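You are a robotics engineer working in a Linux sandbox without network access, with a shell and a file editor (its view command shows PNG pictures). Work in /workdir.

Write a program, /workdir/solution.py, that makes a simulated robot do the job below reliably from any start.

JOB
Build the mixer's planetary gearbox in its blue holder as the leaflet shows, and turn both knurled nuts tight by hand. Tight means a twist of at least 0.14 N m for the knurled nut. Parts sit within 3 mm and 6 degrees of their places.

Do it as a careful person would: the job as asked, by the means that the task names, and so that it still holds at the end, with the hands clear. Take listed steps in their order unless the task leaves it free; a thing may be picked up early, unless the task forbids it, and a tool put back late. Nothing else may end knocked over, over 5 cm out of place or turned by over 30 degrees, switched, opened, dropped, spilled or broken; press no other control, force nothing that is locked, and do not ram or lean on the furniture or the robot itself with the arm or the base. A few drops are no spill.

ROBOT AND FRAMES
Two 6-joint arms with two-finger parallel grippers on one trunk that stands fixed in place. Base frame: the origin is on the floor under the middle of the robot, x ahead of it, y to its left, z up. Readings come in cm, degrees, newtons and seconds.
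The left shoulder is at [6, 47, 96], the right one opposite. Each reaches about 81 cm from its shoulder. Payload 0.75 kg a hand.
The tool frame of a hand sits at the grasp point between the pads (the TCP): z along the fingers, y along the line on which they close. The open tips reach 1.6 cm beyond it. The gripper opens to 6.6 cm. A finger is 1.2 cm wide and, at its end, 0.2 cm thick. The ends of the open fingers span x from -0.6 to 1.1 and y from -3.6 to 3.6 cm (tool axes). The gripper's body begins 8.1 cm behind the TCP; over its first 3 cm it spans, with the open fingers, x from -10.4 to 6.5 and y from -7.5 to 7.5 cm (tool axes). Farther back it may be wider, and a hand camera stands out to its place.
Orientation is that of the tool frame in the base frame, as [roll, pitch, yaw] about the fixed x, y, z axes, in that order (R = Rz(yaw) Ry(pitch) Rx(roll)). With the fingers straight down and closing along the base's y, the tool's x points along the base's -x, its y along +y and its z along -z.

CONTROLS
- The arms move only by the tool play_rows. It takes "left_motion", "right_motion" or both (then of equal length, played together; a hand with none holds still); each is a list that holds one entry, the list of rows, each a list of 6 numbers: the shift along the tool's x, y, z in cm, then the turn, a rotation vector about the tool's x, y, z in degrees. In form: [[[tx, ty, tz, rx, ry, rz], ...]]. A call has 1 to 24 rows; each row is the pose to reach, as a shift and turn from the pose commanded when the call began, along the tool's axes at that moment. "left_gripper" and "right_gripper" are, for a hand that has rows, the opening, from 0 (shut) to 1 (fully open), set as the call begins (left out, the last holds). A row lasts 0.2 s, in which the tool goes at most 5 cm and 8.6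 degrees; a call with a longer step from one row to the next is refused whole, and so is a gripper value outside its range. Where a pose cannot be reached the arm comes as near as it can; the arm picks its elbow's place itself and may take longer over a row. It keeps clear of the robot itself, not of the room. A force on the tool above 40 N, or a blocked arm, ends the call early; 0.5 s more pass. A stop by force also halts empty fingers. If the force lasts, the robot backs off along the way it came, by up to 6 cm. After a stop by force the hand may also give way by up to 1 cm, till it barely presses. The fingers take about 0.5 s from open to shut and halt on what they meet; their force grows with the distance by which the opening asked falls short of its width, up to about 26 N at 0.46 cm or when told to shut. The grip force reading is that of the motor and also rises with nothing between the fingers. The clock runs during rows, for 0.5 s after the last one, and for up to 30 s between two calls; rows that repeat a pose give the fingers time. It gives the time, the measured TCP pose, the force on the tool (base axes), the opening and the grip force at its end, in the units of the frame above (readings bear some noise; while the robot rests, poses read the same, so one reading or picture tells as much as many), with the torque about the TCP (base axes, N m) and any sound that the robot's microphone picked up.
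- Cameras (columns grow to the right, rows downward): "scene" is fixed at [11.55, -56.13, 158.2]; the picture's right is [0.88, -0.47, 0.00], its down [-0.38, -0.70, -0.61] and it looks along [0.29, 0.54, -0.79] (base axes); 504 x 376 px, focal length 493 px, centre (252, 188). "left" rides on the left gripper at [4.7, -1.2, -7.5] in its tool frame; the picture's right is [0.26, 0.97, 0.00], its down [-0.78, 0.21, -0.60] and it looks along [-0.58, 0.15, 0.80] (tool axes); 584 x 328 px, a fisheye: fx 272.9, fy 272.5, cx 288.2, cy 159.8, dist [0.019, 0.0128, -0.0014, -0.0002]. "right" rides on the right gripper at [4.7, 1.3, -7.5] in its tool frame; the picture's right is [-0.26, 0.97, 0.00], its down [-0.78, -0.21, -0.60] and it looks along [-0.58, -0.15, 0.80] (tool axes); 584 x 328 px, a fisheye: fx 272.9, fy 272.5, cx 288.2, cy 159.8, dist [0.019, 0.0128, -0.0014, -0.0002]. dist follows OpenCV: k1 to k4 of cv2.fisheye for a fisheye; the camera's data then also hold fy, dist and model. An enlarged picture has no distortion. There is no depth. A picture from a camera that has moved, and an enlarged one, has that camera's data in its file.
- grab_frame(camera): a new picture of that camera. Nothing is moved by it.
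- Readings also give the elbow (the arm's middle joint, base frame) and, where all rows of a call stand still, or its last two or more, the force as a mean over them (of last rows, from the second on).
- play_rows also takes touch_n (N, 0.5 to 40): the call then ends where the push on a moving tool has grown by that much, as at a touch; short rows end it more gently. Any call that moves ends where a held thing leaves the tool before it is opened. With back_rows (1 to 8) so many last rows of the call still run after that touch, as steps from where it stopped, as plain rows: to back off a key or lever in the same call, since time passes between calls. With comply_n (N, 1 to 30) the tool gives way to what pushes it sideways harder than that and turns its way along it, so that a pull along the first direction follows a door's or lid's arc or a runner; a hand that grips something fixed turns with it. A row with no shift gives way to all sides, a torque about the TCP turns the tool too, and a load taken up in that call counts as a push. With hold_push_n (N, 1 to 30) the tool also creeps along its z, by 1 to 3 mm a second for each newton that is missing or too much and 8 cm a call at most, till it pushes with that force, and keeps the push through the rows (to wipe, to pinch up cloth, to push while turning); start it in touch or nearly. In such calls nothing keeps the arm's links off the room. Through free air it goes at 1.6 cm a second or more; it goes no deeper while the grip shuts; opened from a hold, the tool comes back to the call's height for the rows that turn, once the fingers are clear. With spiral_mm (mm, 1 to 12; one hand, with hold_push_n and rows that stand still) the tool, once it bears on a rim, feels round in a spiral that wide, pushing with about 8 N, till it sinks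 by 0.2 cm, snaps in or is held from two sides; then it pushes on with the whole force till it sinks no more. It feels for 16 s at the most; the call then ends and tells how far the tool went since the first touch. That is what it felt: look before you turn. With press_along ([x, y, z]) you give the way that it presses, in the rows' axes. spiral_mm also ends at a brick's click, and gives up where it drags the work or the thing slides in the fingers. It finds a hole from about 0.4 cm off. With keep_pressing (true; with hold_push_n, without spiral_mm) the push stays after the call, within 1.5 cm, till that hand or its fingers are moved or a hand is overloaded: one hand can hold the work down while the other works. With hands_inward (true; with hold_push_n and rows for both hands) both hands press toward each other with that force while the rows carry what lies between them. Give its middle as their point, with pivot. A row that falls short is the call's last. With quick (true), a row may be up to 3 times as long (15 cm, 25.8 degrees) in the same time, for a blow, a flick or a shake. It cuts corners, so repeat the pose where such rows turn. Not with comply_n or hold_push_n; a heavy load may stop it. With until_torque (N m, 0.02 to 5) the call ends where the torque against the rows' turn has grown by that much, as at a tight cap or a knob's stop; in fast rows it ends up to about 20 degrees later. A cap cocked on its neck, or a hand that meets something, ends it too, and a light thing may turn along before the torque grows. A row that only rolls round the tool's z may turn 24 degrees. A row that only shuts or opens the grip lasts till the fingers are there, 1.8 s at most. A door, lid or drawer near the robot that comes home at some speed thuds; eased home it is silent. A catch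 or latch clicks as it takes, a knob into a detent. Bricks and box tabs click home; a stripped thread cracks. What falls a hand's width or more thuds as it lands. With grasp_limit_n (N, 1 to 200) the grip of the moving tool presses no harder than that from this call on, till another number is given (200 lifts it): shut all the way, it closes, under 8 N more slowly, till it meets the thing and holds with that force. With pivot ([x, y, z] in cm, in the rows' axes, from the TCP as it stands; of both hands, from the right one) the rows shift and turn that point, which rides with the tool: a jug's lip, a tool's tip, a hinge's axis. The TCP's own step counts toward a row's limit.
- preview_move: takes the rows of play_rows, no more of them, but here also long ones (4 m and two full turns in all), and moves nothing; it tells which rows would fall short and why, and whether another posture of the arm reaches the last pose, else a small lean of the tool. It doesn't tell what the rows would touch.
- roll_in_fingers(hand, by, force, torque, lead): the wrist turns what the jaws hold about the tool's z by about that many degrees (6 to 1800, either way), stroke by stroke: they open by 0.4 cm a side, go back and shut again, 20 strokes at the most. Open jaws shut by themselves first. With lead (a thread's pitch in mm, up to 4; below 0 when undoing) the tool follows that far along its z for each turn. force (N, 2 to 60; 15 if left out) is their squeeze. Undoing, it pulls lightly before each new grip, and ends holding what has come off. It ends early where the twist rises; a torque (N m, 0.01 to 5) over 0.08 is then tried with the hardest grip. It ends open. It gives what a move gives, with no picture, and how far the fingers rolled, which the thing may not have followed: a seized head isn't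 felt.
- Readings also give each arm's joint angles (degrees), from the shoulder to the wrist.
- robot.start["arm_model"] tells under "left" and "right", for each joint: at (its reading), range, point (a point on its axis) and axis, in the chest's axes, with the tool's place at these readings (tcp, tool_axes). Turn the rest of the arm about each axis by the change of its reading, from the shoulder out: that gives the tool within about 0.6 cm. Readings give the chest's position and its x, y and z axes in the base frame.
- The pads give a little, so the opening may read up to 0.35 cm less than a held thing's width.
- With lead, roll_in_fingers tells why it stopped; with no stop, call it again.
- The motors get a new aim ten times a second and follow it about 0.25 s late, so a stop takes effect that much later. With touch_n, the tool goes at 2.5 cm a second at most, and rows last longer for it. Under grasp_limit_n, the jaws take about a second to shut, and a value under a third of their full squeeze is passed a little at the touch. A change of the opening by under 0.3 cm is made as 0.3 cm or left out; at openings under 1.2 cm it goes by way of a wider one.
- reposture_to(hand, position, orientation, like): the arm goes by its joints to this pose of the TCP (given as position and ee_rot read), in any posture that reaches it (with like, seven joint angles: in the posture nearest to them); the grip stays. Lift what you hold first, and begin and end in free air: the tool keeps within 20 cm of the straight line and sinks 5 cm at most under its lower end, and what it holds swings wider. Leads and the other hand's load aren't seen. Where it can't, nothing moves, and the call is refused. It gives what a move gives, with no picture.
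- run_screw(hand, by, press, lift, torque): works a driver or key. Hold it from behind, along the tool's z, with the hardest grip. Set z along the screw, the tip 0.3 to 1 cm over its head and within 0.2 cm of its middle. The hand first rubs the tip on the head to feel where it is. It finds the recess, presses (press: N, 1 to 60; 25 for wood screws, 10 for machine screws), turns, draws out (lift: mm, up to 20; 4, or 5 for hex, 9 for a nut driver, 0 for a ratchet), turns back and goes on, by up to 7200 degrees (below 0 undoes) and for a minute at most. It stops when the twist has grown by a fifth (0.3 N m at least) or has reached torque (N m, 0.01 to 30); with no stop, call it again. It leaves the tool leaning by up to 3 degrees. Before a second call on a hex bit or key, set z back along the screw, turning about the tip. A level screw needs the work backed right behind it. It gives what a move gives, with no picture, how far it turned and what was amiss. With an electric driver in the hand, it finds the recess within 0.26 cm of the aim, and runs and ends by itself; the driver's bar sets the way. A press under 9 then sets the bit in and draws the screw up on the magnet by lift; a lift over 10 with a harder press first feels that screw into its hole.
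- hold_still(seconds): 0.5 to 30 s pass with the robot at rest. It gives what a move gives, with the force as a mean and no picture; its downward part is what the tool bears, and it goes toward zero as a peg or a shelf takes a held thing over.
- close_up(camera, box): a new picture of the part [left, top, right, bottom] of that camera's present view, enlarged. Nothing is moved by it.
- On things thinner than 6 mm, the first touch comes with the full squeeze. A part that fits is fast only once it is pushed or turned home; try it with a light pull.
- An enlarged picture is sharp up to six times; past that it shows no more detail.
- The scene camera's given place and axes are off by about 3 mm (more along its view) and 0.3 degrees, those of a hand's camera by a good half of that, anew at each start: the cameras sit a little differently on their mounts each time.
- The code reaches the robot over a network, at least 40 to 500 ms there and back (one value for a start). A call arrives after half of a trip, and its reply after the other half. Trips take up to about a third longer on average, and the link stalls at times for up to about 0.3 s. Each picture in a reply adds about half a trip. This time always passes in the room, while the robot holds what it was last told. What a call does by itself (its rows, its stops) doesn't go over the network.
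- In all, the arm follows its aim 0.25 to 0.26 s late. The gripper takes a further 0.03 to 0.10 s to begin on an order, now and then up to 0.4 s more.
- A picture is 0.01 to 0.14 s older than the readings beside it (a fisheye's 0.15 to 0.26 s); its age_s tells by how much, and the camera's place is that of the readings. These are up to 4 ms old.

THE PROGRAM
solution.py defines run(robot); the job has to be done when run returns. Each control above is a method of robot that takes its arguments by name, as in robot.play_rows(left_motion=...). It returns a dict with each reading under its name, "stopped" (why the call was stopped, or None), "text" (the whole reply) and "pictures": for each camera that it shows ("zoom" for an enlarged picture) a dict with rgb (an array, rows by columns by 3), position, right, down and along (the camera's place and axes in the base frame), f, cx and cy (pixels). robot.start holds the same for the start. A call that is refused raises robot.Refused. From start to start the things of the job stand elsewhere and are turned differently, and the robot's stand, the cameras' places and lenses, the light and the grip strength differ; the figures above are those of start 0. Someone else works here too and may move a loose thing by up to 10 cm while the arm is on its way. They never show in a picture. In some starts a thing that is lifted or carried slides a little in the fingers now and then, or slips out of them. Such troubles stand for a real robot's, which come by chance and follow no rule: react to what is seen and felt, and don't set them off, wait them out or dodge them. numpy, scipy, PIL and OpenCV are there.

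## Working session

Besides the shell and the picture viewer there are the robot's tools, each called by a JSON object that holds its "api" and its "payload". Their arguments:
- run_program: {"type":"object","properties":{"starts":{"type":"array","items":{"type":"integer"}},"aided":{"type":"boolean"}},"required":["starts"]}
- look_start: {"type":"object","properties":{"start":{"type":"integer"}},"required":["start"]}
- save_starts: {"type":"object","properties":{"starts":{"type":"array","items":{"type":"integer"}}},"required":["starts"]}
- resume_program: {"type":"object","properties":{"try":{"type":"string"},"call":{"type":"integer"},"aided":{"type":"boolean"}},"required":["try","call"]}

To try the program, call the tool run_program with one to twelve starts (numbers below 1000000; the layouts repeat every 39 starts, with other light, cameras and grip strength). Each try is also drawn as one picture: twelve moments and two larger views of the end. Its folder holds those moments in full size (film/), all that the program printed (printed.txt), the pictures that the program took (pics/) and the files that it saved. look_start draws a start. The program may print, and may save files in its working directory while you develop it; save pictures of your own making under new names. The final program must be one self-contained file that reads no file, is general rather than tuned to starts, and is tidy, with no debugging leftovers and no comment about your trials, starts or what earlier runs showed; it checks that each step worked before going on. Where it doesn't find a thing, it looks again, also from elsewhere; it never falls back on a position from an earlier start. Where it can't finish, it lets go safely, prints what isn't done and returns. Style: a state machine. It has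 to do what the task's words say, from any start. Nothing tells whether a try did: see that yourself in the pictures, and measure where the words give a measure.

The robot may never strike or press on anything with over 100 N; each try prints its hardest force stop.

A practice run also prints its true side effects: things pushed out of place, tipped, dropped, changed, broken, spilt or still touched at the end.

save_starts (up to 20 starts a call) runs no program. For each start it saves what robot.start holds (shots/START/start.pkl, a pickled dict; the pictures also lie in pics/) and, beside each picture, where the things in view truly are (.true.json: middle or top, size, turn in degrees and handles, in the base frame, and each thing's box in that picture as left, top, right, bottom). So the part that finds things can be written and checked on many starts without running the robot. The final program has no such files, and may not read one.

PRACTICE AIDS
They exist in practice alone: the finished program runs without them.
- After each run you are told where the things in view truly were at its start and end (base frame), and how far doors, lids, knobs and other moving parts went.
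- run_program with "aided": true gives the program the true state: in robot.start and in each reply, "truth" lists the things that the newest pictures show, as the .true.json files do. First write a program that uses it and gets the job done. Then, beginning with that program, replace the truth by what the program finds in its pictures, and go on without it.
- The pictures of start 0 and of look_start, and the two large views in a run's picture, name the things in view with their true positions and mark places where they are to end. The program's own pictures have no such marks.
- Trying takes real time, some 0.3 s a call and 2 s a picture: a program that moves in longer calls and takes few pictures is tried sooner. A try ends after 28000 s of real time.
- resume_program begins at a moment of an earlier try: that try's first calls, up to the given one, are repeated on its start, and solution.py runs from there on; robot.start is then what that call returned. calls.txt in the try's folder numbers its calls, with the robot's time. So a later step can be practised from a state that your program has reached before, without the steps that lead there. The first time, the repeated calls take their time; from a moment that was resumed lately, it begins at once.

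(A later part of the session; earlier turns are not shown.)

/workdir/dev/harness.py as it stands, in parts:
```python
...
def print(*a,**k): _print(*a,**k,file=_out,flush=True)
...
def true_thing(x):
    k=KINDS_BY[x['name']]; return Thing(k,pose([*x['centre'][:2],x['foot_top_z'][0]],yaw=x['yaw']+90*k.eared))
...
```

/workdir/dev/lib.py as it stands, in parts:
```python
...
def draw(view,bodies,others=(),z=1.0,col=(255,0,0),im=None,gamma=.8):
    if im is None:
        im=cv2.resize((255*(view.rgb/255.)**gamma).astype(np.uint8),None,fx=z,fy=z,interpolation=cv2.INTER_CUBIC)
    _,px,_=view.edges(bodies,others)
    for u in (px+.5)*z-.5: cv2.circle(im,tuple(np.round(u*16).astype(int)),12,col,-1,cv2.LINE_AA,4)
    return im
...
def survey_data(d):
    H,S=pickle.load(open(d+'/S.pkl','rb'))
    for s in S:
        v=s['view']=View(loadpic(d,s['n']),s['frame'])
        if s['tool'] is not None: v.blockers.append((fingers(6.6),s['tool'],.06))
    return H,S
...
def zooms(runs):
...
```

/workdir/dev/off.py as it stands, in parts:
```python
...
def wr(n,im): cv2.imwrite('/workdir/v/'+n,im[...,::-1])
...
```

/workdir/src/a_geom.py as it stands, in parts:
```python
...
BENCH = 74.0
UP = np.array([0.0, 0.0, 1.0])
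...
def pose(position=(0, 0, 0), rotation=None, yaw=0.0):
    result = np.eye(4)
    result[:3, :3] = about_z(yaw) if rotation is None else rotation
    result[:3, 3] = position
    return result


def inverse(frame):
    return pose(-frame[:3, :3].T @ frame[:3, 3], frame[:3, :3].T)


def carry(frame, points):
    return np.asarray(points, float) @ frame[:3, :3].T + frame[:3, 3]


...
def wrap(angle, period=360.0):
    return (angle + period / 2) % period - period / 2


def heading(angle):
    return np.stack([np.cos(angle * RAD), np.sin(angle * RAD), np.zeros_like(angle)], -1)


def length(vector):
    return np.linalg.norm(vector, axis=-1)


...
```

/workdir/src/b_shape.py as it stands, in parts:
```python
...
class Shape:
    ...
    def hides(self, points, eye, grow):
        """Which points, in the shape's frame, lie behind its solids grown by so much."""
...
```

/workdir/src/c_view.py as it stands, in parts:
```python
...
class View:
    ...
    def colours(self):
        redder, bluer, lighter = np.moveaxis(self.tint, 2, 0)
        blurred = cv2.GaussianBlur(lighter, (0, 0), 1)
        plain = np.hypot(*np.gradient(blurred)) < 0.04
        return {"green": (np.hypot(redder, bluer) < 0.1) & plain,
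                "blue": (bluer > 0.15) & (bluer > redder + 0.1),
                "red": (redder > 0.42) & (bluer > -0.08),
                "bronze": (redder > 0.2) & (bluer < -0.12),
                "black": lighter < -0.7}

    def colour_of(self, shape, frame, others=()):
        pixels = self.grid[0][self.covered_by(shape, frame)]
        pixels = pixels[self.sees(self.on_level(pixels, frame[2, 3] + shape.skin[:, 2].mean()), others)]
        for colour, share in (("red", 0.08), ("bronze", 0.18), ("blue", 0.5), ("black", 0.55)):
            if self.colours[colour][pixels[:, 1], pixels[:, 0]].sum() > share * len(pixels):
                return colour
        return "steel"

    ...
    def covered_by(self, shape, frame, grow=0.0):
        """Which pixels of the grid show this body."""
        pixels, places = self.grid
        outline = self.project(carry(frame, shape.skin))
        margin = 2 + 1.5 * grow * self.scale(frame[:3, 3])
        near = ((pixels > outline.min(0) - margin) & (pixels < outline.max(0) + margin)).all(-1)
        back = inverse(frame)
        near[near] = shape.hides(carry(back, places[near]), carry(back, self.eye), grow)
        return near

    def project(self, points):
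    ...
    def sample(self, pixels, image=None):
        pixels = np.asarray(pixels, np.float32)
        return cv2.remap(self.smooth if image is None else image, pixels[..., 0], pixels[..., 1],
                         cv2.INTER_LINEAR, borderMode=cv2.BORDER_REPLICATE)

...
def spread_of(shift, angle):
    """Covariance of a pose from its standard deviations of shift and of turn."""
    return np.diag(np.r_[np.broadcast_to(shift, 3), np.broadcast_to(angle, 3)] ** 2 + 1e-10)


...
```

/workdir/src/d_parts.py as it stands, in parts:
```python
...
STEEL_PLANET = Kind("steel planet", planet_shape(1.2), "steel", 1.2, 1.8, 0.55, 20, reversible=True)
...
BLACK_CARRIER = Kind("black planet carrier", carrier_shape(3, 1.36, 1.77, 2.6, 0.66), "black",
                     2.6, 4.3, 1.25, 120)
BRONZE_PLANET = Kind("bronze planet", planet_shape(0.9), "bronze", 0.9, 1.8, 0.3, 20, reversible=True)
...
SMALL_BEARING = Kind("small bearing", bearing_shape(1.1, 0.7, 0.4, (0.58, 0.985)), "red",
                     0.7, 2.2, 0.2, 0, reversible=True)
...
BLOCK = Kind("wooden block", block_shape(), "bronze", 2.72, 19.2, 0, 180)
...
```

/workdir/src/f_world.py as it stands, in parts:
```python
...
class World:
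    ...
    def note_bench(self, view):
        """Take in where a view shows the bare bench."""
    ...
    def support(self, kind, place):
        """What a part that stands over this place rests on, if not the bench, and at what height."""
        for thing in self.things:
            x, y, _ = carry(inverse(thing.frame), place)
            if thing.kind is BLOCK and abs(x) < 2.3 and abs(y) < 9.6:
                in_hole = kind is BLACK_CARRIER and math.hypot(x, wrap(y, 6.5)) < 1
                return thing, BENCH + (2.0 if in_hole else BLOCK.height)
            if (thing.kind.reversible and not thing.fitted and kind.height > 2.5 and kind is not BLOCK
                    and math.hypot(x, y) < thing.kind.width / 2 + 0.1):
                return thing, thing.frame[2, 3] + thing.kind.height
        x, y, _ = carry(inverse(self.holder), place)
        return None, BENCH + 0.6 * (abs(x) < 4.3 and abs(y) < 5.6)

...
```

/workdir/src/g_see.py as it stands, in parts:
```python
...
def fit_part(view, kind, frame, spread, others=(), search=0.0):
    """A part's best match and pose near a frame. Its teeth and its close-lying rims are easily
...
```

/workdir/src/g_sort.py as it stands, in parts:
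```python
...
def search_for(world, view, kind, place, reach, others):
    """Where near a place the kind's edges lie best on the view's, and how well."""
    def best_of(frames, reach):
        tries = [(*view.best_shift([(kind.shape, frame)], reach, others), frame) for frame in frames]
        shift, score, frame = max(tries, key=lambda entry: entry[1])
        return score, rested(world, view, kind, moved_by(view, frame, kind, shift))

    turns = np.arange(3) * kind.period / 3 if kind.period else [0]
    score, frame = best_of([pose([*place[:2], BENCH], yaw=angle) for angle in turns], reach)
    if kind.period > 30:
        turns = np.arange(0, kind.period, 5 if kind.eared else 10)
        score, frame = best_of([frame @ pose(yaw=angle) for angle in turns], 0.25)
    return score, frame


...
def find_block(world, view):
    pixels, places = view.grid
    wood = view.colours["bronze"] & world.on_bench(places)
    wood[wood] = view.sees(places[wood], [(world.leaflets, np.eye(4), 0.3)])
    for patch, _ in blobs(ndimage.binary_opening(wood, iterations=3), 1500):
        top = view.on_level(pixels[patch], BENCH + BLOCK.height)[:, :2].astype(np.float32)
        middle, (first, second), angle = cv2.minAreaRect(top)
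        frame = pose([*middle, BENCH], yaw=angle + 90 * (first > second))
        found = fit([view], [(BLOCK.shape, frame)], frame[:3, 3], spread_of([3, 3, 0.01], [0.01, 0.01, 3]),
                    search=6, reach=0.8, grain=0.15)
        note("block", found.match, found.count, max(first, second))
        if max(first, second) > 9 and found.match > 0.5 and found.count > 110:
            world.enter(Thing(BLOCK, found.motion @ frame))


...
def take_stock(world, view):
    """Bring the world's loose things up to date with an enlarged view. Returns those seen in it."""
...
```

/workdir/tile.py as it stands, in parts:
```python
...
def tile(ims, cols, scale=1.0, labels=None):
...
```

```bash
cd /workdir; python3 - <<'P'
def sub(f,a,b):
    s=open(f).read(); assert s.count(a)==1,(f,a,s.count(a)); open(f,'w').write(s.replace(a,b))
sub('src/g_sort.py','max(first, second) > 9','max(first, second) > 6')
sub('src/f_world.py','''                in_hole = kind is BLACK_CARRIER and math.hypot(x, wrap(y, 6.5)) < 1
                return thing, BENCH + (2.0 if in_hole else BLOCK.height)''','''                return thing, BENCH + (2.0 if kind is BLACK_CARRIER else BLOCK.height)''')
P
cat > /tmp/u.py <<'P'
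exec(open('/workdir/dev/lib.py').read())
def note(*a): pass
_w=weigh; ims=[]
def weigh(view,kind,frame,others):
    r=_w(view,kind,frame,others)
    if len(others)>1 and kind in (BRONZE_PLANET,SMALL_BEARING,STEEL_PLANET) and length(frame[:2,3]-others[1][1][:2,3])<2.5:
        c=view.project(carry(r[2],UP*.5)); im=cv2.getRectSubPix(draw(view,[(kind.shape,r[2])],others),(200,200),tuple(c.tolist()))
        cv2.putText(im,'%s %.2f %s'%(kind.name[:7],r[1],view.colour_of(kind.shape,r[2],others)),(2,12),0,.45,(0,0,255)); ims.append(im)
    return r
for d,ns in (('runs/025_start3',(51,73,74)),('runs/025_start14',(48,55))):
    H,S=survey_data(d); w=World(H)
    for s in S:
        if s['tag']=='wide': w.note_bench(s['view'])
        if s['n'] in ns: w.things=[]; take_stock(w,s['view'])
wr('a.png',tile(ims,6,1.3))
P
python3 /tmp/u.py
```

```text
(no output)
```

View /workdir/v/a.png

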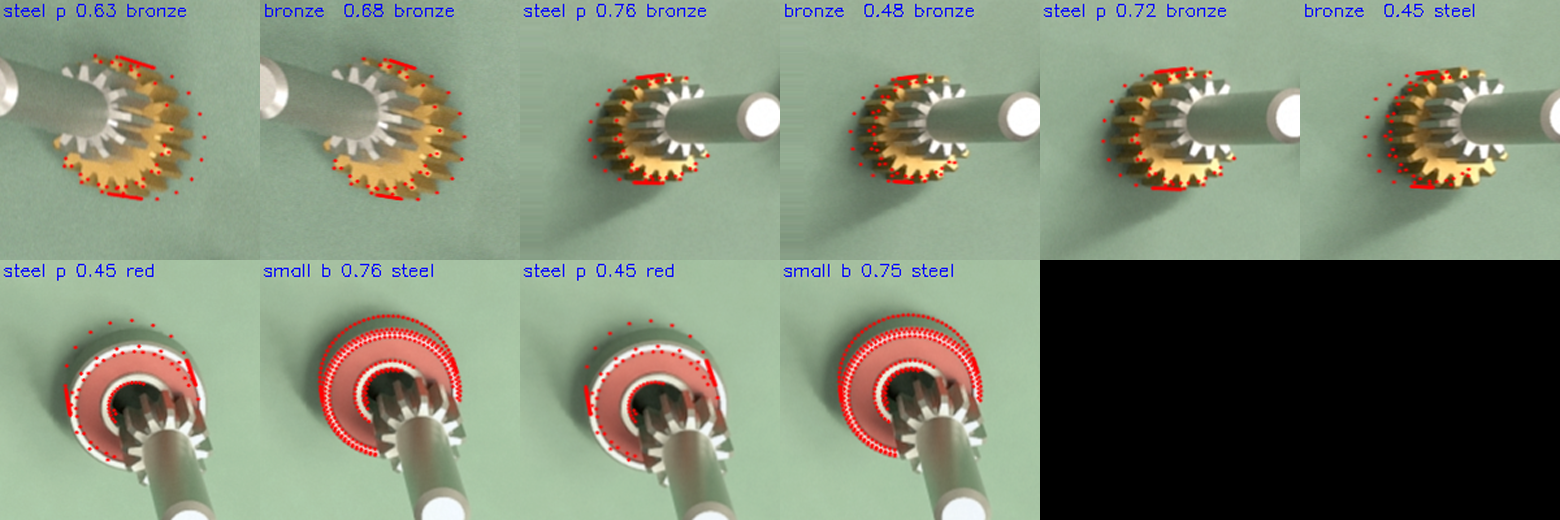

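```bash
cd /workdir; cat > /tmp/col.py <<'P'
exec(open('/workdir/dev/lib.py').read())
Z=zooms(sorted(glob.glob('runs/025*'))); R=[]
for d,H,v,x,allt in Z:
    if 'bearing' not in x['name']: continue
    t=true_thing(x); m,f=fit_part(v,t.kind,t.frame,spread_of([1,1,.1],[.3,.3,.01]),search=1.2)
    P=carry(f,heading(np.arange(0,360,10.))*t.kind.width*.365+UP*t.kind.height)
    R.append([m,*np.median(v.sample(v.project(P)[None],v.tint)[0],0)])
print(np.round(sorted(R,key=lambda r:r[1]),2).T)
P
python3 /tmp/col.py
```

```text
[[ 0.57  0.82  0.8   0.75  0.73  0.82  0.82  0.82  0.83  0.78  0.8   0.81  0.87  0.79  0.78  0.79  0.79  0.81]
 [ 0.79  0.79  0.81  0.81  0.82  0.89  0.92  0.94  0.94  0.95  0.95  0.96  0.96  0.99  1.    1.01  1.01  1.04]
 [ 0.06  0.04  0.09  0.06  0.07  0.05  0.07  0.07  0.07  0.06  0.06  0.05  0.07  0.04  0.04  0.06  0.05  0.05]
 [-0.59 -0.42 -0.3  -0.35 -0.33 -0.46 -0.43 -0.51 -0.44 -0.47 -0.45 -0.5  -0.5  -0.53 -0.54 -0.52 -0.55 -0.6 ]]
```

```bash
cd /workdir; python3 - <<'P'
def sub(f,a,b):
    s=open(f).read(); assert s.count(a)==1,(f,a,s.count(a)); open(f,'w').write(s.replace(a,b))
sub('src/c_view.py','''        back = inverse(frame)
        near[near] = shape.hides(carry(back, places[near]), carry(back, self.eye), grow)''','''        back, beyond = inverse(frame), 2 * places[near] - self.eye
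        near[near] = shape.hides(carry(back, beyond), carry(back, self.eye), grow)''')
sub('src/c_view.py','"red": (redder > 0.42) & (bluer > -0.08)','"red": (redder > 0.55) & (bluer > -0.1)')
sub('src/g_sort.py','''    if kind.period > 30:
        turns = np.arange(0, kind.period, 5 if kind.eared else 10)
        score, frame = best_of([frame @ pose(yaw=angle) for angle in turns], 0.25)
    return score, frame
''','''    if kind.period > 30:
        turns = np.arange(0, kind.period, 5 if kind.eared else 10)
    return best_of([frame @ pose(yaw=angle) for angle in turns], 0.25 if kind.period > 30 else 0.6)
''')
P
OMP_NUM_THREADS=1 python3 /tmp/sv.py runs/025_start{7,3,15} > /tmp/o1 2>&1 & OMP_NUM_THREADS=1 python3 /tmp/sv.py runs/025_start{8,14,0} 2>&1 | sed 's/np.float64//g' | grep -v "^\['block\|^  ident" | cut -c1-160; wait; cat /tmp/o1 | sed 's/np.float64//g' | grep -v "^\['block\|^  ident"| cut -c1-160; ./mk harness t1
```

```text
runs/025_start8 24s 17 nuts [array([ 46.6, -25. ,  75. ])] [('black planet carrier', (2.0)), ('motor pinion', (0.6))] [((-151.0), (-39.0), (9.2)), ((-18.0), (24
runs/025_start14 28s 16 nuts [array([ 41.8, -10.1,  75. ])] [('motor pinion', (0.7)), ('black planet carrier', (2.0))] [((-161.0), (-39.0), (9.6)), ((-21.0), (2
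runs/025_start0 23s 17 nuts [array([ 47.9, -26.5,  75. ]), array([ 51. , -14.4,  75. ])] [('black planet carrier', (2.0))] [((-146.0), (-40.0), (10.0)), ((-21.0
runs/025_start7 26s 16 nuts [] [('black planet carrier', (2.0))] [((-151.0), (-39.0), (10.0)), ((-21.0), (21.0), (10.0)), ((35.0), (149.0), (10.0))]
MISSED 73 bronze planet gear
MISSED 74 bronze planet gear
runs/025_start3 26s 16 nuts [] [('black planet carrier', (2.0)), ('motor pinion', (0.9))] [((-161.0), (-39.0), (9.2)), ((-21.0), (21.0), (9.2)), ((35.0), (139.0
runs/025_start15 28s 18 nuts [array([50.3, -8.7, 75. ]), array([36.6,  8.9, 75. ])] [('motor pinion', (0.6)), ('black planet carrier', (2.0))] [((-156.0), (-40.
```

{"api": "run_program", "payload": {"starts": [0,1,2,3,5,7,8,14], "aided": true}}

```text
start 0: the program ran to its end; ended at 1581 s after 957 calls; force stops 0; side effects: none; picture: runs/026_start0/film.png
truly, at the start (base frame, cm): gearbox housing middle [44.2, 5.1, 77.8], turned -60.0 degrees; large ball bearing middle [61.0, 3.0, 74.4], turned 16.0 degrees; output carrier middle [48.5, -38.4, 77.0], turned 148.0 degrees; black planet carrier middle [59.2, -25.6, 77.3], turned -87.0 degrees; motor pinion middle [45.6, -5.2, 75.9], turned -52.0 degrees; steel planet gear middle [39.9, -15.5, 74.6], turned 39.0 degrees; steel planet gear middle [39.6, -19.6, 74.6], turned -122.0 degrees; steel planet gear middle [53.1, -23.5, 74.6], turned -108.0 degrees; steel planet gear middle [41.5, -36.0, 74.6], turned 80.0 degrees; bronze planet gear middle [45.2, -10.2, 74.5], turned -110.0 degrees; bronze planet gear middle [41.1, -10.0, 74.5], turned -37.0 degrees; bronze planet gear middle [45.6, -18.5, 74.5], turned -70.0 degrees; tall black ring gear middle [42.6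, 21.2, 75.0], turned 146.0 degrees; short bronze ring gear middle [57.8, 12.5, 74.7], turned -108.0 degrees; gearbox end cover middle [64.3, 27.4, 74.8], turned 60.0 degrees; small ball bearing middle [37.4, -5.1, 74.4], turned -64.0 degrees
truly, at the end (base frame, cm): gearbox housing middle [55.1, -4.5, 80.2], turned -92.0 degrees; output carrier middle [55.1, -4.6, 77.8], turned -4.0 degrees; black planet carrier middle [59.2, -25.6, 77.3], turned -87.0 degrees; motor pinion middle [45.6, -5.2, 75.9], turned -52.0 degrees; steel planet gear middle [55.2, -3.1, 80.3], turned -124.0 degrees; steel planet gear middle [56.6, -4.7, 80.3], turned 139.0 degrees; steel planet gear middle [53.6, -4.5, 80.3], turned 11.0 degrees; steel planet gear middle [55.0, -6.1, 80.3], turned 8.0 degrees; bronze planet gear middle [45.2, -10.2, 74.5], turned -110.0 degrees; bronze planet gear middle [41.1, -10.0, 74.5], turned -37.0 degrees; bronze planet gear middle [45.6, -18.5, 74.5], turned -70.0 degrees; tall black ring gear middle [55.1, -4.6, 80.0], turned 88.0 degrees; short bronze ring gear middle [57.8, 12.5, 74.7], turned -108.0 degrees; gearbox end cover middle [64.3, 27.4, 74.8], turned 60.0 degrees; small ball bearing middle [37.4, -5.1, 74.4], turned -64.0 degrees; knurled nut middle [50.7, -14.8, 74.9], turned 108.0 degrees
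built 8
real 1828 s, cpu 369 s, calls 957

start 1: the program ran to its end; ended at 1313 s after 970 calls; force stops 0; side effects: none; picture: runs/026_start1/film.png
truly, at the start (base frame, cm): gearbox housing middle [35.1, 2.9, 77.8], turned -102.0 degrees; large ball bearing middle [44.6, 24.8, 74.4], turned -134.0 degrees; output carrier middle [37.1, -40.6, 77.0], turned 153.0 degrees; black planet carrier middle [48.2, -28.5, 77.3], turned -90.0 degrees; motor pinion middle [51.2, -4.5, 75.9], turned 167.0 degrees; steel planet gear middle [29.9, -7.4, 74.6], turned -117.0 degrees; steel planet gear middle [36.7, -24.3, 74.6], turned 77.0 degrees; steel planet gear middle [39.8, -32.7, 74.6], turned -87.0 degrees; steel planet gear middle [26.6, -16.4, 74.6], turned -68.0 degrees; bronze planet gear middle [36.6, -7.6, 74.5], turned 61.0 degrees; bronze planet gear middle [34.7, -11.9, 74.5], turned -2.0 degrees; bronze planet gear middle [43.7, -13.8, 74.5], turned 20.0 degrees; tall black ring gear middle [32.6, 23.1, 75.0], turned -164.0 degrees; short bronze ring gear middle [40.2, 13.6, 74.7], turned -173.0 degrees; gearbox end cover middle [53.7, 24.8, 74.8], turned 125.0 degrees; small ball bearing middle [58.0, -35.4, 74.4], turned 52.0 degrees
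truly, at the end (base frame, cm): gearbox housing middle [45.1, -4.5, 80.2], turned -90.0 degrees; large ball bearing middle [45.1, -4.5, 78.5], turned -24.0 degrees; motor pinion middle [45.1, -4.5, 83.3], turned -61.0 degrees; steel planet gear middle [43.9, -3.7, 80.3], turned 126.0 degrees; steel planet gear middle [46.4, -5.2, 80.3], turned -43.0 degrees; steel planet gear middle [44.4, -5.8, 80.3], turned 161.0 degrees; steel planet gear middle [45.9, -3.2, 80.3], turned 153.0 degrees; bronze planet gear middle [46.6, -4.2, 81.9], turned 158.0 degrees; bronze planet gear middle [44.6, -5.9, 81.9], turned -89.0 degrees; bronze planet gear middle [44.2, -3.3, 81.9], turned 132.0 degrees; tall black ring gear middle [45.1, -4.5, 80.0], turned -90.0 degrees; short bronze ring gear middle [45.1, -4.5, 81.7], turned 90.0 degrees; gearbox end cover middle [45.1, -4.4, 83.3], turned 90.0 degrees; small ball bearing middle [45.1, -4.4, 83.7], turned 135.0 degrees; knurled nut middle [47.6, -14.9, 74.9], turned -88.0 degrees; knurled nut middle [42.4, -25.0, 74.9], turned 1.0 degrees
built 16
real 1528 s, cpu 143 s, calls 970

start 2: the program ran to its end; ended at 1668 s after 995 calls; force stops 0; side effects: none; picture: runs/026_start2/film.png
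truly, at the start (base frame, cm): gearbox housing middle [33.2, 3.2, 77.8], turned -26.0 degrees; large ball bearing middle [29.2, 11.4, 74.4], turned -5.0 degrees; output carrier middle [40.3, -39.1, 77.0], turned -105.0 degrees; black planet carrier middle [50.6, -20.8, 77.3], turned -91.0 degrees; motor pinion middle [32.6, -14.4, 75.9], turned 102.0 degrees; steel planet gear middle [29.4, -12.3, 74.6], turned 110.0 degrees; steel planet gear middle [32.7, -17.9, 74.6], turned 177.0 degrees; steel planet gear middle [33.7, -29.1, 74.6], turned -140.0 degrees; steel planet gear middle [45.1, -30.5, 74.6], turned -1.0 degrees; bronze planet gear middle [38.4, -4.5, 74.5], turned -172.0 degrees; bronze planet gear middle [31.8, -6.4, 74.5], turned 99.0 degrees; bronze planet gear middle [44.9, -18.7, 74.5], turned 14.0 degrees; tall black ring gear middle [35.6, 29.0, 75.0], turned -100.0 degrees; short bronze ring gear middle [38.1, 16.5, 74.7], turned -124.0 degrees; gearbox end cover middle [59.2, 29.8, 74.8], turned -164.0 degrees; small ball bearing middle [61.1, -27.5, 74.4], turned 13.0 degrees
truly, at the end (base frame, cm): gearbox housing middle [45.1, 0.4, 80.2], turned 89.0 degrees; output carrier middle [45.1, 0.4, 77.8], turned 98.0 degrees; black planet carrier middle [45.1, 0.3, 80.9], turned 5.0 degrees; motor pinion middle [45.1, 0.4, 83.3], turned -56.0 degrees; steel planet gear middle [44.9, 1.9, 80.3], turned 130.0 degrees; steel planet gear middle [43.6, 0.2, 80.3], turned 99.0 degrees; steel planet gear middle [46.6, 0.6, 80.3], turned -81.0 degrees; bronze planet gear middle [46.6, 0.5, 81.9], turned -53.0 degrees; bronze planet gear middle [44.5, -1.0, 81.9], turned 144.0 degrees; bronze planet gear middle [44.2, 1.6, 81.9], turned -177.0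 degrees; tall black ring gear middle [45.1, 0.4, 80.0], turned 90.0 degrees; short bronze ring gear middle [45.1, 0.4, 81.7], turned -90.0 degrees; gearbox end cover middle [45.2, 0.4, 83.3], turned 89.0 degrees; small ball bearing middle [45.2, 0.4, 83.7], turned 117.0 degrees; knurled nut middle [42.7, -8.1, 74.9], turned 34.0 degrees; knurled nut middle [36.7, -18.1, 74.9], turned -58.0 degrees
built 16
real 1778 s, cpu 157 s, calls 995

start 3: the program ran to its end; ended at 1185 s after 729 calls; force stops 0; side effects: none; picture: runs/026_start3/film.png
truly, at the start (base frame, cm): gearbox housing middle [40.9, 34.7, 77.8], turned 89.0 degrees; large ball bearing middle [40.5, 24.4, 74.4], turned -5.0 degrees; output carrier middle [39.6, -23.3, 77.0], turned -163.0 degrees; black planet carrier middle [54.9, -8.8, 77.3], turned -88.0 degrees; motor pinion middle [37.6, 11.6, 76.8], turned 41.0 degrees; steel planet gear middle [33.3, 0.0, 74.6], turned -71.0 degrees; steel planet gear middle [36.7, 7.9, 74.6], turned -83.0 degrees; steel planet gear middle [45.0, -21.8, 74.6], turned 159.0 degrees; steel planet gear middle [36.2, -16.2, 74.6], turned -98.0 degrees; bronze planet gear middle [37.4, 11.6, 74.5], turned -123.0 degrees; bronze planet gear middle [44.8, -0.6, 74.5], turned 16.0 degrees; bronze planet gear middle [41.0, -8.2, 74.5], turned -99.0 degrees; tall black ring gear middle [49.5, 39.3, 75.0], turned -99.0 degrees; short bronze ring gear middle [53.0, 27.1, 74.7], turned 166.0 degrees; gearbox end cover middle [60.8, 38.0, 74.8], turned -94.0 degrees; small ball bearing middle [40.8, 2.4, 74.4], turned -18.0 degrees
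truly, at the end (base frame, cm): gearbox housing middle [50.1, 10.5, 80.2], turned 88.0 degrees; output carrier middle [50.1, 10.6, 77.8], turned 11.0 degrees; black planet carrier middle [54.9, -8.8, 77.3], turned -88.0 degrees; motor pinion middle [37.6, 11.6, 76.8], turned 41.0 degrees; steel planet gear middle [50.4, 9.1, 80.3], turned -9.0 degrees; steel planet gear middle [48.6, 10.3, 80.3], turned -87.0 degrees; steel planet gear middle [49.8, 12.0, 80.3], turned -99.0 degrees; steel planet gear middle [51.5, 10.9, 80.3], turned -98.0 degrees; bronze planet gear middle [37.4, 11.6, 74.5], turned -123.0 degrees; bronze planet gear middle [44.8, -0.6, 74.5], turned 16.0 degrees; bronze planet gear middle [41.0, -8.2, 74.5], turned -99.0 degrees; tall black ring gear middle [50.1, 10.5, 80.0], turned 88.0 degrees; short bronze ring gear middle [53.0, 27.1, 74.7], turned 166.0 degrees; gearbox end cover middle [60.8, 38.0, 74.8], turned -94.0 degrees; small ball bearing middle [40.8, 2.4, 74.4], turned -18.0 degrees; knurled nut middle [49.6, -1.5, 74.9], turned 91.0 degrees
built 8
real 1423 s, cpu 312 s, calls 729

start 5: the program ran to its end; ended at 1670 s after 904 calls; force stops 0; side effects: none; picture: runs/026_start5/film.png
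truly, at the start (base frame, cm): gearbox housing middle [31.9, 18.1, 77.8], turned 27.0 degrees; large ball bearing middle [36.6, 3.5, 74.4], turned 107.0 degrees; output carrier middle [45.5, -3.8, 77.6], turned 40.0 degrees; black planet carrier middle [49.4, -19.1, 77.3], turned -92.0 degrees; motor pinion middle [30.6, -12.4, 75.9], turned 76.0 degrees; steel planet gear middle [39.2, -16.5, 74.6], turned -114.0 degrees; steel planet gear middle [33.9, -22.1, 74.6], turned 5.0 degrees; steel planet gear middle [26.8, -17.9, 74.6], turned 8.0 degrees; steel planet gear middle [28.6, -24.3, 74.6], turned 60.0 degrees; bronze planet gear middle [32.0, 1.3, 74.5], turned 12.0 degrees; bronze planet gear middle [39.4, -11.2, 74.5], turned -102.0 degrees; bronze planet gear middle [34.5, -15.7, 74.5], turned -39.0 degrees; tall black ring gear middle [36.1, 31.6, 75.0], turned -62.0 degrees; short bronze ring gear middle [46.2, 14.8, 74.7], turned 83.0 degrees; gearbox end cover middle [55.7, 27.5, 74.8], turned -5.0 degrees; small ball bearing middle [29.9, -31.9, 74.4], turned -80.0 degrees
truly, at the end (base frame, cm): gearbox housing middle [45.1, 0.5, 80.2], turned 89.0 degrees; large ball bearing middle [45.1, 0.6, 78.5], turned 63.0 degrees; output carrier middle [45.1, 0.6, 77.8], turned 84.0 degrees; black planet carrier middle [45.0, 0.5, 80.9], turned 2.0 degrees; motor pinion middle [45.1, 0.6, 83.3], turned -88.0 degrees; steel planet gear middle [44.9, -0.9, 80.3], turned 123.0 degrees; steel planet gear middle [45.2, 2.1, 80.3], turned -171.0 degrees; steel planet gear middle [46.5, 0.4, 80.3], turned -113.0 degrees; steel planet gear middle [43.5, 0.7, 80.3], turned -136.0 degrees; bronze planet gear middle [44.3, -0.8, 81.9], turned 126.0 degrees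; bronze planet gear middle [46.5, 0.6, 81.9], turned 107.0 degrees; bronze planet gear middle [44.2, 1.8, 81.9], turned -129.0 degrees; tall black ring gear middle [45.1, 0.6, 80.0], turned 89.0 degrees; short bronze ring gear middle [45.1, 0.5, 81.7], turned 90.0 degrees; gearbox end cover middle [45.1, 0.6, 83.3], turned -91.0 degrees; small ball bearing middle [45.1, 0.6, 83.7], turned 165.0 degrees
built 16
real 1638 s, cpu 91 s, calls 904

start 7: the program ran to its end; ended at 641 s after 339 calls; force stops 0; side effects: none; picture: runs/026_start7/film.png
truly, at the start (base frame, cm): gearbox housing middle [43.9, 15.0, 77.8], turned 10.0 degrees; large ball bearing middle [53.7, 10.7, 74.4], turned -61.0 degrees; output carrier middle [41.1, 6.2, 77.0], turned -39.0 degrees; black planet carrier middle [56.3, -18.3, 77.3], turned -90.0 degrees; motor pinion middle [43.8, -13.3, 75.9], turned -168.0 degrees; steel planet gear middle [35.9, -10.2, 74.6], turned 97.0 degrees; steel planet gear middle [36.1, -20.0, 74.6], turned -73.0 degrees; steel planet gear middle [32.0, -14.9, 74.6], turned -32.0 degrees; steel planet gear middle [50.0, -31.9, 74.6], turned -121.0 degrees; bronze planet gear middle [41.2, -5.8, 74.5], turned -23.0 degrees; bronze planet gear middle [39.8, -1.6, 74.5], turned -66.0 degrees; bronze planet gear middle [45.0, -9.2, 74.5], turned 65.0 degrees; tall black ring gear middle [37.6, 28.7, 75.0], turned -27.0 degrees; short bronze ring gear middle [46.8, 28.1, 74.7], turned -92.0 degrees; gearbox end cover middle [56.4, 28.2, 74.8], turned 127.0 degrees; small ball bearing middle [40.9, -26.2, 74.4], turned -2.0 degrees
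truly, at the end (base frame, cm): gearbox housing middle [50.1, 0.5, 80.2], turned 90.0 degrees; large ball bearing middle [53.0, 10.7, 74.4], turned -66.0 degrees; output carrier middle [41.1, 6.2, 77.0], turned -39.0 degrees; black planet carrier middle [56.3, -18.3, 77.3], turned -90.0 degrees; motor pinion middle [43.8, -13.3, 75.9], turned -168.0 degrees; steel planet gear middle [35.9, -10.2, 74.6], turned 97.0 degrees; steel planet gear middle [36.1, -20.0, 74.6], turned -73.0 degrees; steel planet gear middle [32.0, -14.9, 74.6], turned -32.0 degrees; steel planet gear middle [50.0, -31.9, 74.6], turned -121.0 degrees; bronze planet gear middle [41.2, -5.8, 74.5], turned -23.0 degrees; bronze planet gear middle [39.8, -1.6, 74.5], turned -66.0 degrees; bronze planet gear middle [45.0, -9.2, 74.5], turned 65.0 degrees; tall black ring gear middle [37.6, 28.7, 75.0], turned -27.0 degrees; short bronze ring gear middle [46.8, 28.1, 74.7], turned -92.0 degrees; gearbox end cover middle [56.4, 28.2, 74.8], turned 127.0 degrees; small ball bearing middle [40.9, -26.2, 74.4], turned -2.0 degrees
built 1
real 695 s, cpu 123 s, calls 339

start 8: the program ran to its end; ended at 873 s after 468 calls; force stops 0; side effects: gb steel planet is still touched; picture: runs/026_start8/film.png
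truly, at the start (base frame, cm): gearbox housing middle [49.1, 14.4, 77.8], turned 34.0 degrees; large ball bearing middle [44.2, -19.6, 74.4], turned -80.0 degrees; output carrier middle [49.8, -33.9, 77.0], turned 148.0 degrees; black planet carrier middle [54.6, -18.8, 77.3], turned -90.0 degrees; steel planet gear middle [34.5, -9.7, 74.6], turned 130.0 degrees; steel planet gear middle [36.5, -17.3, 74.6], turned -84.0 degrees; steel planet gear middle [44.1, -29.9, 74.6], turned -99.0 degrees; steel planet gear middle [36.2, -25.7, 74.6], turned 51.0 degrees; bronze planet gear middle [39.9, -2.2, 74.5], turned -37.0 degrees; bronze planet gear middle [40.7, -7.8, 74.5], turned -59.0 degrees; bronze planet gear middle [48.6, -20.1, 74.5], turned 179.0 degrees; tall black ring gear middle [37.2, 29.1, 75.0], turned 52.0 degrees; short bronze ring gear middle [47.7, 25.4, 74.7], turned -91.0 degrees; gearbox end cover middle [58.3, 30.2, 74.8], turned 179.0 degrees; small ball bearing middle [39.4, 6.9, 74.4], turned 151.0 degrees; knurled nut middle [46.9, -14.1, 74.9], turned 84.0 degrees
truly, at the end (base frame, cm): gearbox housing middle [50.1, 0.5, 80.2], turned -90.0 degrees; large ball bearing middle [50.0, 0.5, 78.5], turned 170.0 degrees; output carrier middle [50.1, 0.4, 77.8], turned -49.0 degrees; black planet carrier middle [54.6, -18.8, 77.3], turned -90.0 degrees; motor pinion middle [48.8, 4.4, 76.5], turned -149.0 degrees; steel planet gear middle [49.6, -1.8, 80.2], turned 122.0 degrees; steel planet gear middle [36.5, -17.3, 74.6], turned -84.0 degrees; steel planet gear middle [29.9, -47.3, 102.9], turned -106.0 degrees; steel planet gear middle [36.2, -25.7, 74.6], turned 51.0 degrees; bronze planet gear middle [39.9, -2.2, 74.5], turned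 -37.0 degrees; bronze planet gear middle [40.7, -7.8, 74.5], turned -59.0 degrees; bronze planet gear middle [48.6, -20.1, 74.5], turned 179.0 degrees; tall black ring gear middle [37.2, 29.1, 75.0], turned 52.0 degrees; short bronze ring gear middle [47.7, 25.4, 74.7], turned -91.0 degrees; gearbox end cover middle [58.3, 30.2, 74.8], turned 179.0 degrees; small ball bearing middle [39.4, 6.9, 74.4], turned 151.0 degrees
built 4
real 1017 s, cpu 158 s, calls 468

start 14: the program ran to its end; ended at 1180 s after 566 calls; force stops 0; side effects: none; picture: runs/026_start14/film.png
truly, at the start (base frame, cm): gearbox housing middle [35.0, 19.8, 77.8], turned -162.0 degrees; large ball bearing middle [51.6, 12.6, 74.4], turned 12.0 degrees; output carrier middle [32.4, -22.0, 77.0], turned 159.0 degrees; black planet carrier middle [49.1, -9.4, 77.3], turned -91.0 degrees; motor pinion middle [35.8, -9.8, 76.6], turned 53.0 degrees; steel planet gear middle [30.6, 7.6, 74.6], turned -95.0 degrees; steel planet gear middle [32.1, 0.3, 74.6], turned -178.0 degrees; steel planet gear middle [37.6, -15.0, 74.6], turned 61.0 degrees; steel planet gear middle [29.6, -8.8, 74.6], turned -96.0 degrees; bronze planet gear middle [36.7, 9.6, 74.5], turned -128.0 degrees; bronze planet gear middle [32.0, 12.8, 74.5], turned 13.0 degrees; bronze planet gear middle [36.3, -2.1, 74.5], turned -120.0 degrees; tall black ring gear middle [37.8, 34.1, 75.0], turned -86.0 degrees; short bronze ring gear middle [47.4, 27.4, 74.7], turned 26.0 degrees; gearbox end cover middle [51.7, 42.1, 74.8], turned -41.0 degrees; small ball bearing middle [35.7, -9.3, 74.4], turned -89.0 degrees
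truly, at the end (base frame, cm): gearbox housing middle [45.1, 10.5, 80.2], turned 89.0 degrees; large ball bearing middle [45.1, 10.4, 78.5], turned -98.0 degrees; output carrier middle [45.1, 10.4, 77.8], turned -23.0 degrees; black planet carrier middle [49.1, -9.4, 77.3], turned -91.0 degrees; motor pinion middle [35.8, -9.8, 76.6], turned 53.0 degrees; steel planet gear middle [46.4, 9.8, 80.3], turned -64.0 degrees; steel planet gear middle [44.5, 9.0, 80.3], turned -112.0 degrees; steel planet gear middle [43.7, 11.0, 80.3], turned 177.0 degrees; steel planet gear middle [45.6, 11.8, 80.3], turned 66.0 degrees; bronze planet gear middle [36.7, 9.6, 74.5], turned -128.0 degrees; bronze planet gear middle [32.0, 12.8, 74.5], turned 13.0 degrees; bronze planet gear middle [36.3, -2.1, 74.5], turned -120.0 degrees; tall black ring gear middle [45.1, 10.4, 80.0], turned 89.0 degrees; short bronze ring gear middle [47.4, 27.4, 74.7], turned 26.0 degrees; gearbox end cover middle [51.7, 42.1, 74.8], turned -41.0 degrees; small ball bearing middle [35.7, -9.3, 74.4], turned -89.0 degrees
built 8
real 1216 s, cpu 161 s, calls 566
```

```bash
cd /workdir; for s in 0 3 14 7 8 1 2 5; do echo "--- $s"; grep -v "ident\|^[0-9]*: \(grip\|gearbox\|seen\|carrier\|locate\|down\|opening\|placed\|block\|fingers\|\[\)\|truth\|TRUTH.*[0-9] *$" runs/026_start$s/notes.txt | grep -v "==" | cut -c1-330 | head -24; done
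```

```text
--- 0
212: STOCK [('knurled nut', [47.6, -26.9, 74.0]), ('knurled nut', [51.0, -14.5, 74.0]), ('black planet carrier', [59.6, -25.4, 76.0])] 19
pick: the black planet carrier is not where it was
pick: the black planet carrier is not where it was
pick: the black planet carrier is not where it was
pick: the black planet carrier is not where it was
pick: the black planet carrier is not where it was
pick: the black planet carrier is not where it was
Not done: black planet carrier, bronze planet, bronze planet, bronze planet, short bronze ring gear, motor pinion, end cover, small bearing, knurled nut, knurled nut
--- 3
168: STOCK [('motor pinion', [37.7, 12.0, 74.9]), ('black planet carrier', [55.2, -8.2, 76.0]), ('knurled nut', [49.1, -7.1, 74.0]), ('knurled nut', [49.8, -0.9, 74.0])] 19
pick: the black planet carrier is not where it was
pick: the black planet carrier is not where it was
pick: the black planet carrier is not where it was
pick: the black planet carrier is not where it was
pick: the black planet carrier is not where it was
pick: the black planet carrier is not where it was
Not done: black planet carrier, bronze planet, bronze planet, bronze planet, short bronze ring gear, motor pinion, end cover, small bearing, knurled nut, knurled nut
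--- 14
86: STOCK [('black planet carrier', [49.6, -8.9, 76.0]), ('knurled nut', [41.7, -10.1, 74.0]), ('motor pinion', [36.3, -9.1, 74.7]), ('knurled nut', [41.8, -3.4, 74.0])] 19
pick: the black planet carrier is not where it was
pick: the black planet carrier is not where it was
pick: the black planet carrier is not where it was
pick: the black planet carrier is not where it was
pick: the black planet carrier is not where it was
pick: the black planet carrier is not where it was
Not done: black planet carrier, bronze planet, bronze planet, bronze planet, short bronze ring gear, motor pinion, end cover, small bearing, knurled nut, knurled nut
--- 7
163: STOCK [('knurled nut', [44.3, -20.6, 74.0]), ('black planet carrier', [55.9, -18.1, 76.0]), ('knurled nut', [50.1, -8.7, 74.0])] 19
pick: the fingers did not shut on the large bearing
pick: the fingers did not shut on the large bearing
pick: the fingers did not shut on the large bearing
pick: the fingers did not shut on the large bearing
pick: the fingers did not shut on the large bearing
pick: the fingers did not shut on the large bearing
Not done: large bearing, output carrier, steel planet, steel planet, steel planet, steel planet, tall black ring gear, black planet carrier, bronze planet, bronze planet, bronze planet, short bronze ring gear, motor pinion, end cover, small bearing, knurled nut, knurled nut
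--- 8
220: STOCK [('knurled nut', [46.7, -25.1, 74.0]), ('motor pinion', [48.9, 4.8, 74.6]), ('knurled nut', [47.2, -13.7, 74.0]), ('black planet carrier', [54.9, -18.4, 76.0])] 20
insert: the steel planet is not in the fingers
set_down: the steel planet is not in the fingers
set_down: the steel planet is not in the fingers
set_down: the steel planet is not in the fingers
set_down: the steel planet is not in the fingers
set_down: the steel planet is not in the fingers
Not done: steel planet, steel planet, steel planet, tall black ring gear, black planet carrier, bronze planet, bronze planet, bronze planet, short bronze ring gear, motor pinion, end cover, small bearing, knurled nut, knurled nut
--- 1
154: STOCK [('black planet carrier', [48.9, -27.9, 76.0]), ('knurled nut', [43.0, -24.7, 74.0]), ('knurled nut', [47.9, -14.6, 74.0])] 19
pick: the arm does not get to its place
231: set down 1.17/2 0.98/1 0.89/3 0.70/2 0.63/3 0.47/3 0.21/2 0.12/3 -0.06/2 -0.10/10
--- 2
183: STOCK [('knurled nut', [43.0, -7.7, 74.0]), ('black planet carrier', [51.1, -20.1, 76.0]), ('knurled nut', [37.1, -17.8, 74.0])] 19
insert: the tall black ring gear is not in the fingers
488: set down 1.29/1 1.08/2 0.86/1 0.80/2 0.64/2 0.34/1 0.25/3 0.26/5
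738: !! play_rows ['stopped in row 6 (left hand): the held thing left the tool; the commanded pose is now the measured one']
insert: stopped in row 6 (left hand): the held thing left the tool; the commanded pose is now the measured one
insert: the arm does not get to its place
944: set down 1.28/2 1.00/3 0.84/3 0.81/3 0.82/2 0.55/2 0.36/2 0.07/2 -0.02/2 -0.04/7
--- 5
88: STOCK [('knurled nut', [44.0, -14.2, 74.0]), ('output carrier', [45.8, -3.9, 74.6]), ('black planet carrier', [49.7, -19.3, 76.0]), ('knurled nut', [38.1, -23.9, 74.0])] 19
134: set down 1.18/0 1.00/1 0.92/2 0.73/1 0.55/1 0.32/1 0.16/1 0.03/2 -0.11/4 -0.12/8
insert: the arm does not get to its place
255: set down 1.14/-4 0.54/2
insert: the arm does not get to its place
682: set down 1.25/2 1.16/2 0.91/2 0.67/2 0.55/2 0.37/3 0.23/2 0.09/3 0.09/5 0.13/6
pick: the small bearing is not where it was
```

```bash
cd /workdir; grep -h "locate black" runs/026_start*/notes.txt | cut -c1-120 | awk 'NR%3==1'; echo; grep -v "ident" runs/026_start7/notes.txt | grep -A5 "== large" | head -14 | cut -c1-200; echo; grep -v ident runs/026_start8/notes.txt | grep -A32 "== output" | cut -c1-420; grep -v ident runs/026_start8/notes.txt | grep -B12 -m1 "not in the fingers" | cut -c1-300
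```

```text
654: locate black planet carrier 0.92 [-0.22  0.04 -0.09  0.11 -0.18  0.06] steel
832: locate black planet carrier 0.90 [ 0.2   0.28 -0.08  0.23 -0.19  0.11] steel
600: locate black planet carrier 0.91 [-0.02  0.09 -0.07  0.51  0.42  0.08] black
478: locate black planet carrier 0.89 [0.03 0.08 0.   0.11 0.06 0.04] steel
543: locate black planet carrier 0.91 [ 0.05  0.07 -0.04  0.11  0.06  0.04] steel
550: locate black planet carrier 0.87 [-0.    0.01 -0.02  0.03 -0.1  -0.02] black
609: locate black planet carrier 0.89 [ 0.04 -0.17 -0.01  0.12 -0.38 -0.14] steel
727: locate black planet carrier 0.89 [ 0.21 -0.38 -0.06  0.22 -0.29 -0.29] steel

201: == large bearing left -20 90 110 0.47
203: locate large bearing 0.82 [ 0.62 -0.02  0.09 -0.63 -0.01  0.  ] red
206: locate large bearing 0.85 [ 0.02  0.01  0.03 -0.4  -0.16  0.  ] red
215: opening 0.09 [ 0.12 -0.05 -0.04 -0.45 -1.02  0.6 ]
pick: the fingers did not shut on the large bearing
224: == large bearing left -20 90 110 0.42
226: locate large bearing 0.85 [-0.04 -0.01  0.1  -0.55 -0.02  0.  ] red
229: locate large bearing 0.86 [-0.01  0.01  0.02  0.07  0.14  0.  ] red
246: opening 0.00 [-0.04  0.09 -0.21  1.23 -0.57  0.26]
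pick: the fingers did not shut on the large bearing
254: == large bearing left -20 90 110 0.42
256: locate large bearing 0.86 [-0.06 -0.02  0.11 -0.48  0.2  -0.  ] red
259: locate large bearing 0.86 [-0.03  0.05 -0.    0.19  0.21  0.  ] red
275: opening 0.00 [-0.06  0.05 -0.3   0.88 -0.63  0.58]

303: == output carrier right -25 0 240 0.61
306: locate output carrier 0.85 [-0.18 -0.15 -0.09 -0.11  0.27 -0.05] steel
309: locate output carrier 0.77 [ 0.02 -0.    0.01 -0.13 -0.29  0.05] steel
325: opening 4.22 [ 0.01 -0.01 -0.03 -0.28 -0.68  1.23]
328: grip 0.80 [ 0.02 -0.04 -0.02 -0.14 -0.59 -0.04]
331: gearbox 0.73 174 [ 0.    0.08 -0.07  0.08  0.22 -0.01]
331: grip 0.68 [-0.02 -0.   -0.01  0.01  0.21  0.03]
331: seen [-0.11 -0.09 -5.99  0.2   0.33  0.12] over entry 1.79
337: gearbox 0.71 249 [-0.04 -0.01 -0.   -0.01 -0.01 -0.01]
337: grip 0.64 [-0.01  0.   -0.01  0.02  0.05 -0.02]
337: seen [-0.04 -0.22 -4.63  0.    0.05 -0.13] over entry 0.43
354: down 0.43/0.23/0 0.30/0.02/-0 0.26/0.02/-1 0.16/0.05/-0 -0.14/0.10/-1 -0.17/0.11/-1 -0.49/0.11/0 -0.68/0.08/0 -1.04/0.15/0 -1.18/0.17/1 -1.59/0.09/1 -2.08/0.12/-1 -2.24/0.07/2 -2.49/0.11/1 -2.75/0.08/1 -3.58/0.21/0 -3.65/0.12/2 -4.01/0.12/2 left -0.11
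355: gearbox 0.71 493 [-0.04 -0.02 -0.   -0.01 -0.34 -0.02]
355: grip 0.73 [-0.01 -0.02  0.02 -0.2   0.16  0.06]
355: seen [ 0.07  0.01 -0.24  0.67 -1.57 -0.52] over entry -3.96
   truth [50.1, 0.5, 78.0] [74.9, 81.0] yaw -28.0 tilt 2
360: gearbox 0.66 901 [0.02 0.03 0.05 0.17 0.4  0.23]
360: carrier 0.85 [-0.01  0.01 -0.   -0.   -0.    0.8 ]
360: placed 0.85 [ 0.01 -0.   -0.   -0.04 -0.15 -0.01]
   TRUTH [50.1, 0.5, 77.8] [74.8, 80.8] tilt 0 seat z 74.80 
360: == steel planet left -20 90 230 0.55
365: locate steel planet 0.88 [-0.   -0.01 -0.21  0.01  0.01 19.95] steel
368: locate steel planet 0.78 [ 0.02 -0.08  0.32 -0.2  -0.23 -0.03] steel
374: opening 1.61 [ 0.07 -0.07  0.13 -0.02 -0.26  0.09]
377: grip 0.77 [ 0.02 -0.08 -0.   -0.01 -0.01 -0.16]
379: gearbox 0.74 441 [ 0.12 -0.02  0.01 -0.14  0.31  0.06]
379: carrier 0.83 [-0.01  0.   -0.    0.   -0.    0.06]
379: grip 0.78 [-0.    0.    0.   -0.01  0.    0.12]
379: seen [ 0.04 -0.15 -4.31  0.06 -0.08  0.04] over entry 3.16
384: gearbox 0.74 481 [ 0.01 -0.01  0.02 -0.    0.04 -0.02]
384: carrier 0.81 [-0.01  0.    0.   -0.   -0.   39.49]
384: grip 0.76 [-0.   -0.   -0.01 -0.01  0.   -0.04]
384: seen [ 1.   -0.23 -1.82 -0.17 -0.34  0.22] over entry 0.67
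421: gearbox 0.64 680 [-0.05  0.05 -0.08 -0.14 -0.13 -0.1 ]
421: carrier 0.56 [ 0.01 -0.   -0.    0.    0.    0.17]
421: grip 0.60 [-0.   -0.01  0.   -0.01 -0.02  0.29]
421: seen [ 0.12  0.   -4.2   0.32 -0.06 -0.21] over entry 3.05
425: gearbox 0.60 743 [-0.04  0.03 -0.06 -0.04  0.08 -0.02]
425: carrier 0.47 [ 0.02 -0.    0.    0.    0.    0.69]
425: grip 0.59 [ 0.   -0.   -0.01 -0.01 -0.02 -0.4 ]
425: seen [ 0.09 -0.01 -1.85  0.35  0.08 -0.32] over entry 0.70
444: down 0.70/0.09/0 0.56/0.13/0 0.25/0.10/1 0.24/0.07/2 0.19/0.10/3 0.20/0.12/2 0.16/0.22/4 0.06/0.24/3 -0.03/0.10/2 -0.04/0.08/2 -0.05/0.24/-1 -0.06/0.21/1 -0.08/0.02/-0 -0.10/0.04/2 -0.12/0.06/2 -0.19/0.07/4 -0.22/0.10/2 -0.31/0.16/3 -0.36/0.18/3 -0.45/0.12/3 left -0.00
446: gearbox 0.49 763 [-0.05 -0.08  0.06  0.09 -0.17 -0.36]
446: carrier 0.44 [-0.05 -0.04  0.    0.   -0.   -8.59]
446: grip 0.27 [ 0.04 -0.02 -0.   -0.01  0.   -1.44]
insert: the steel planet is not in the fingers
```

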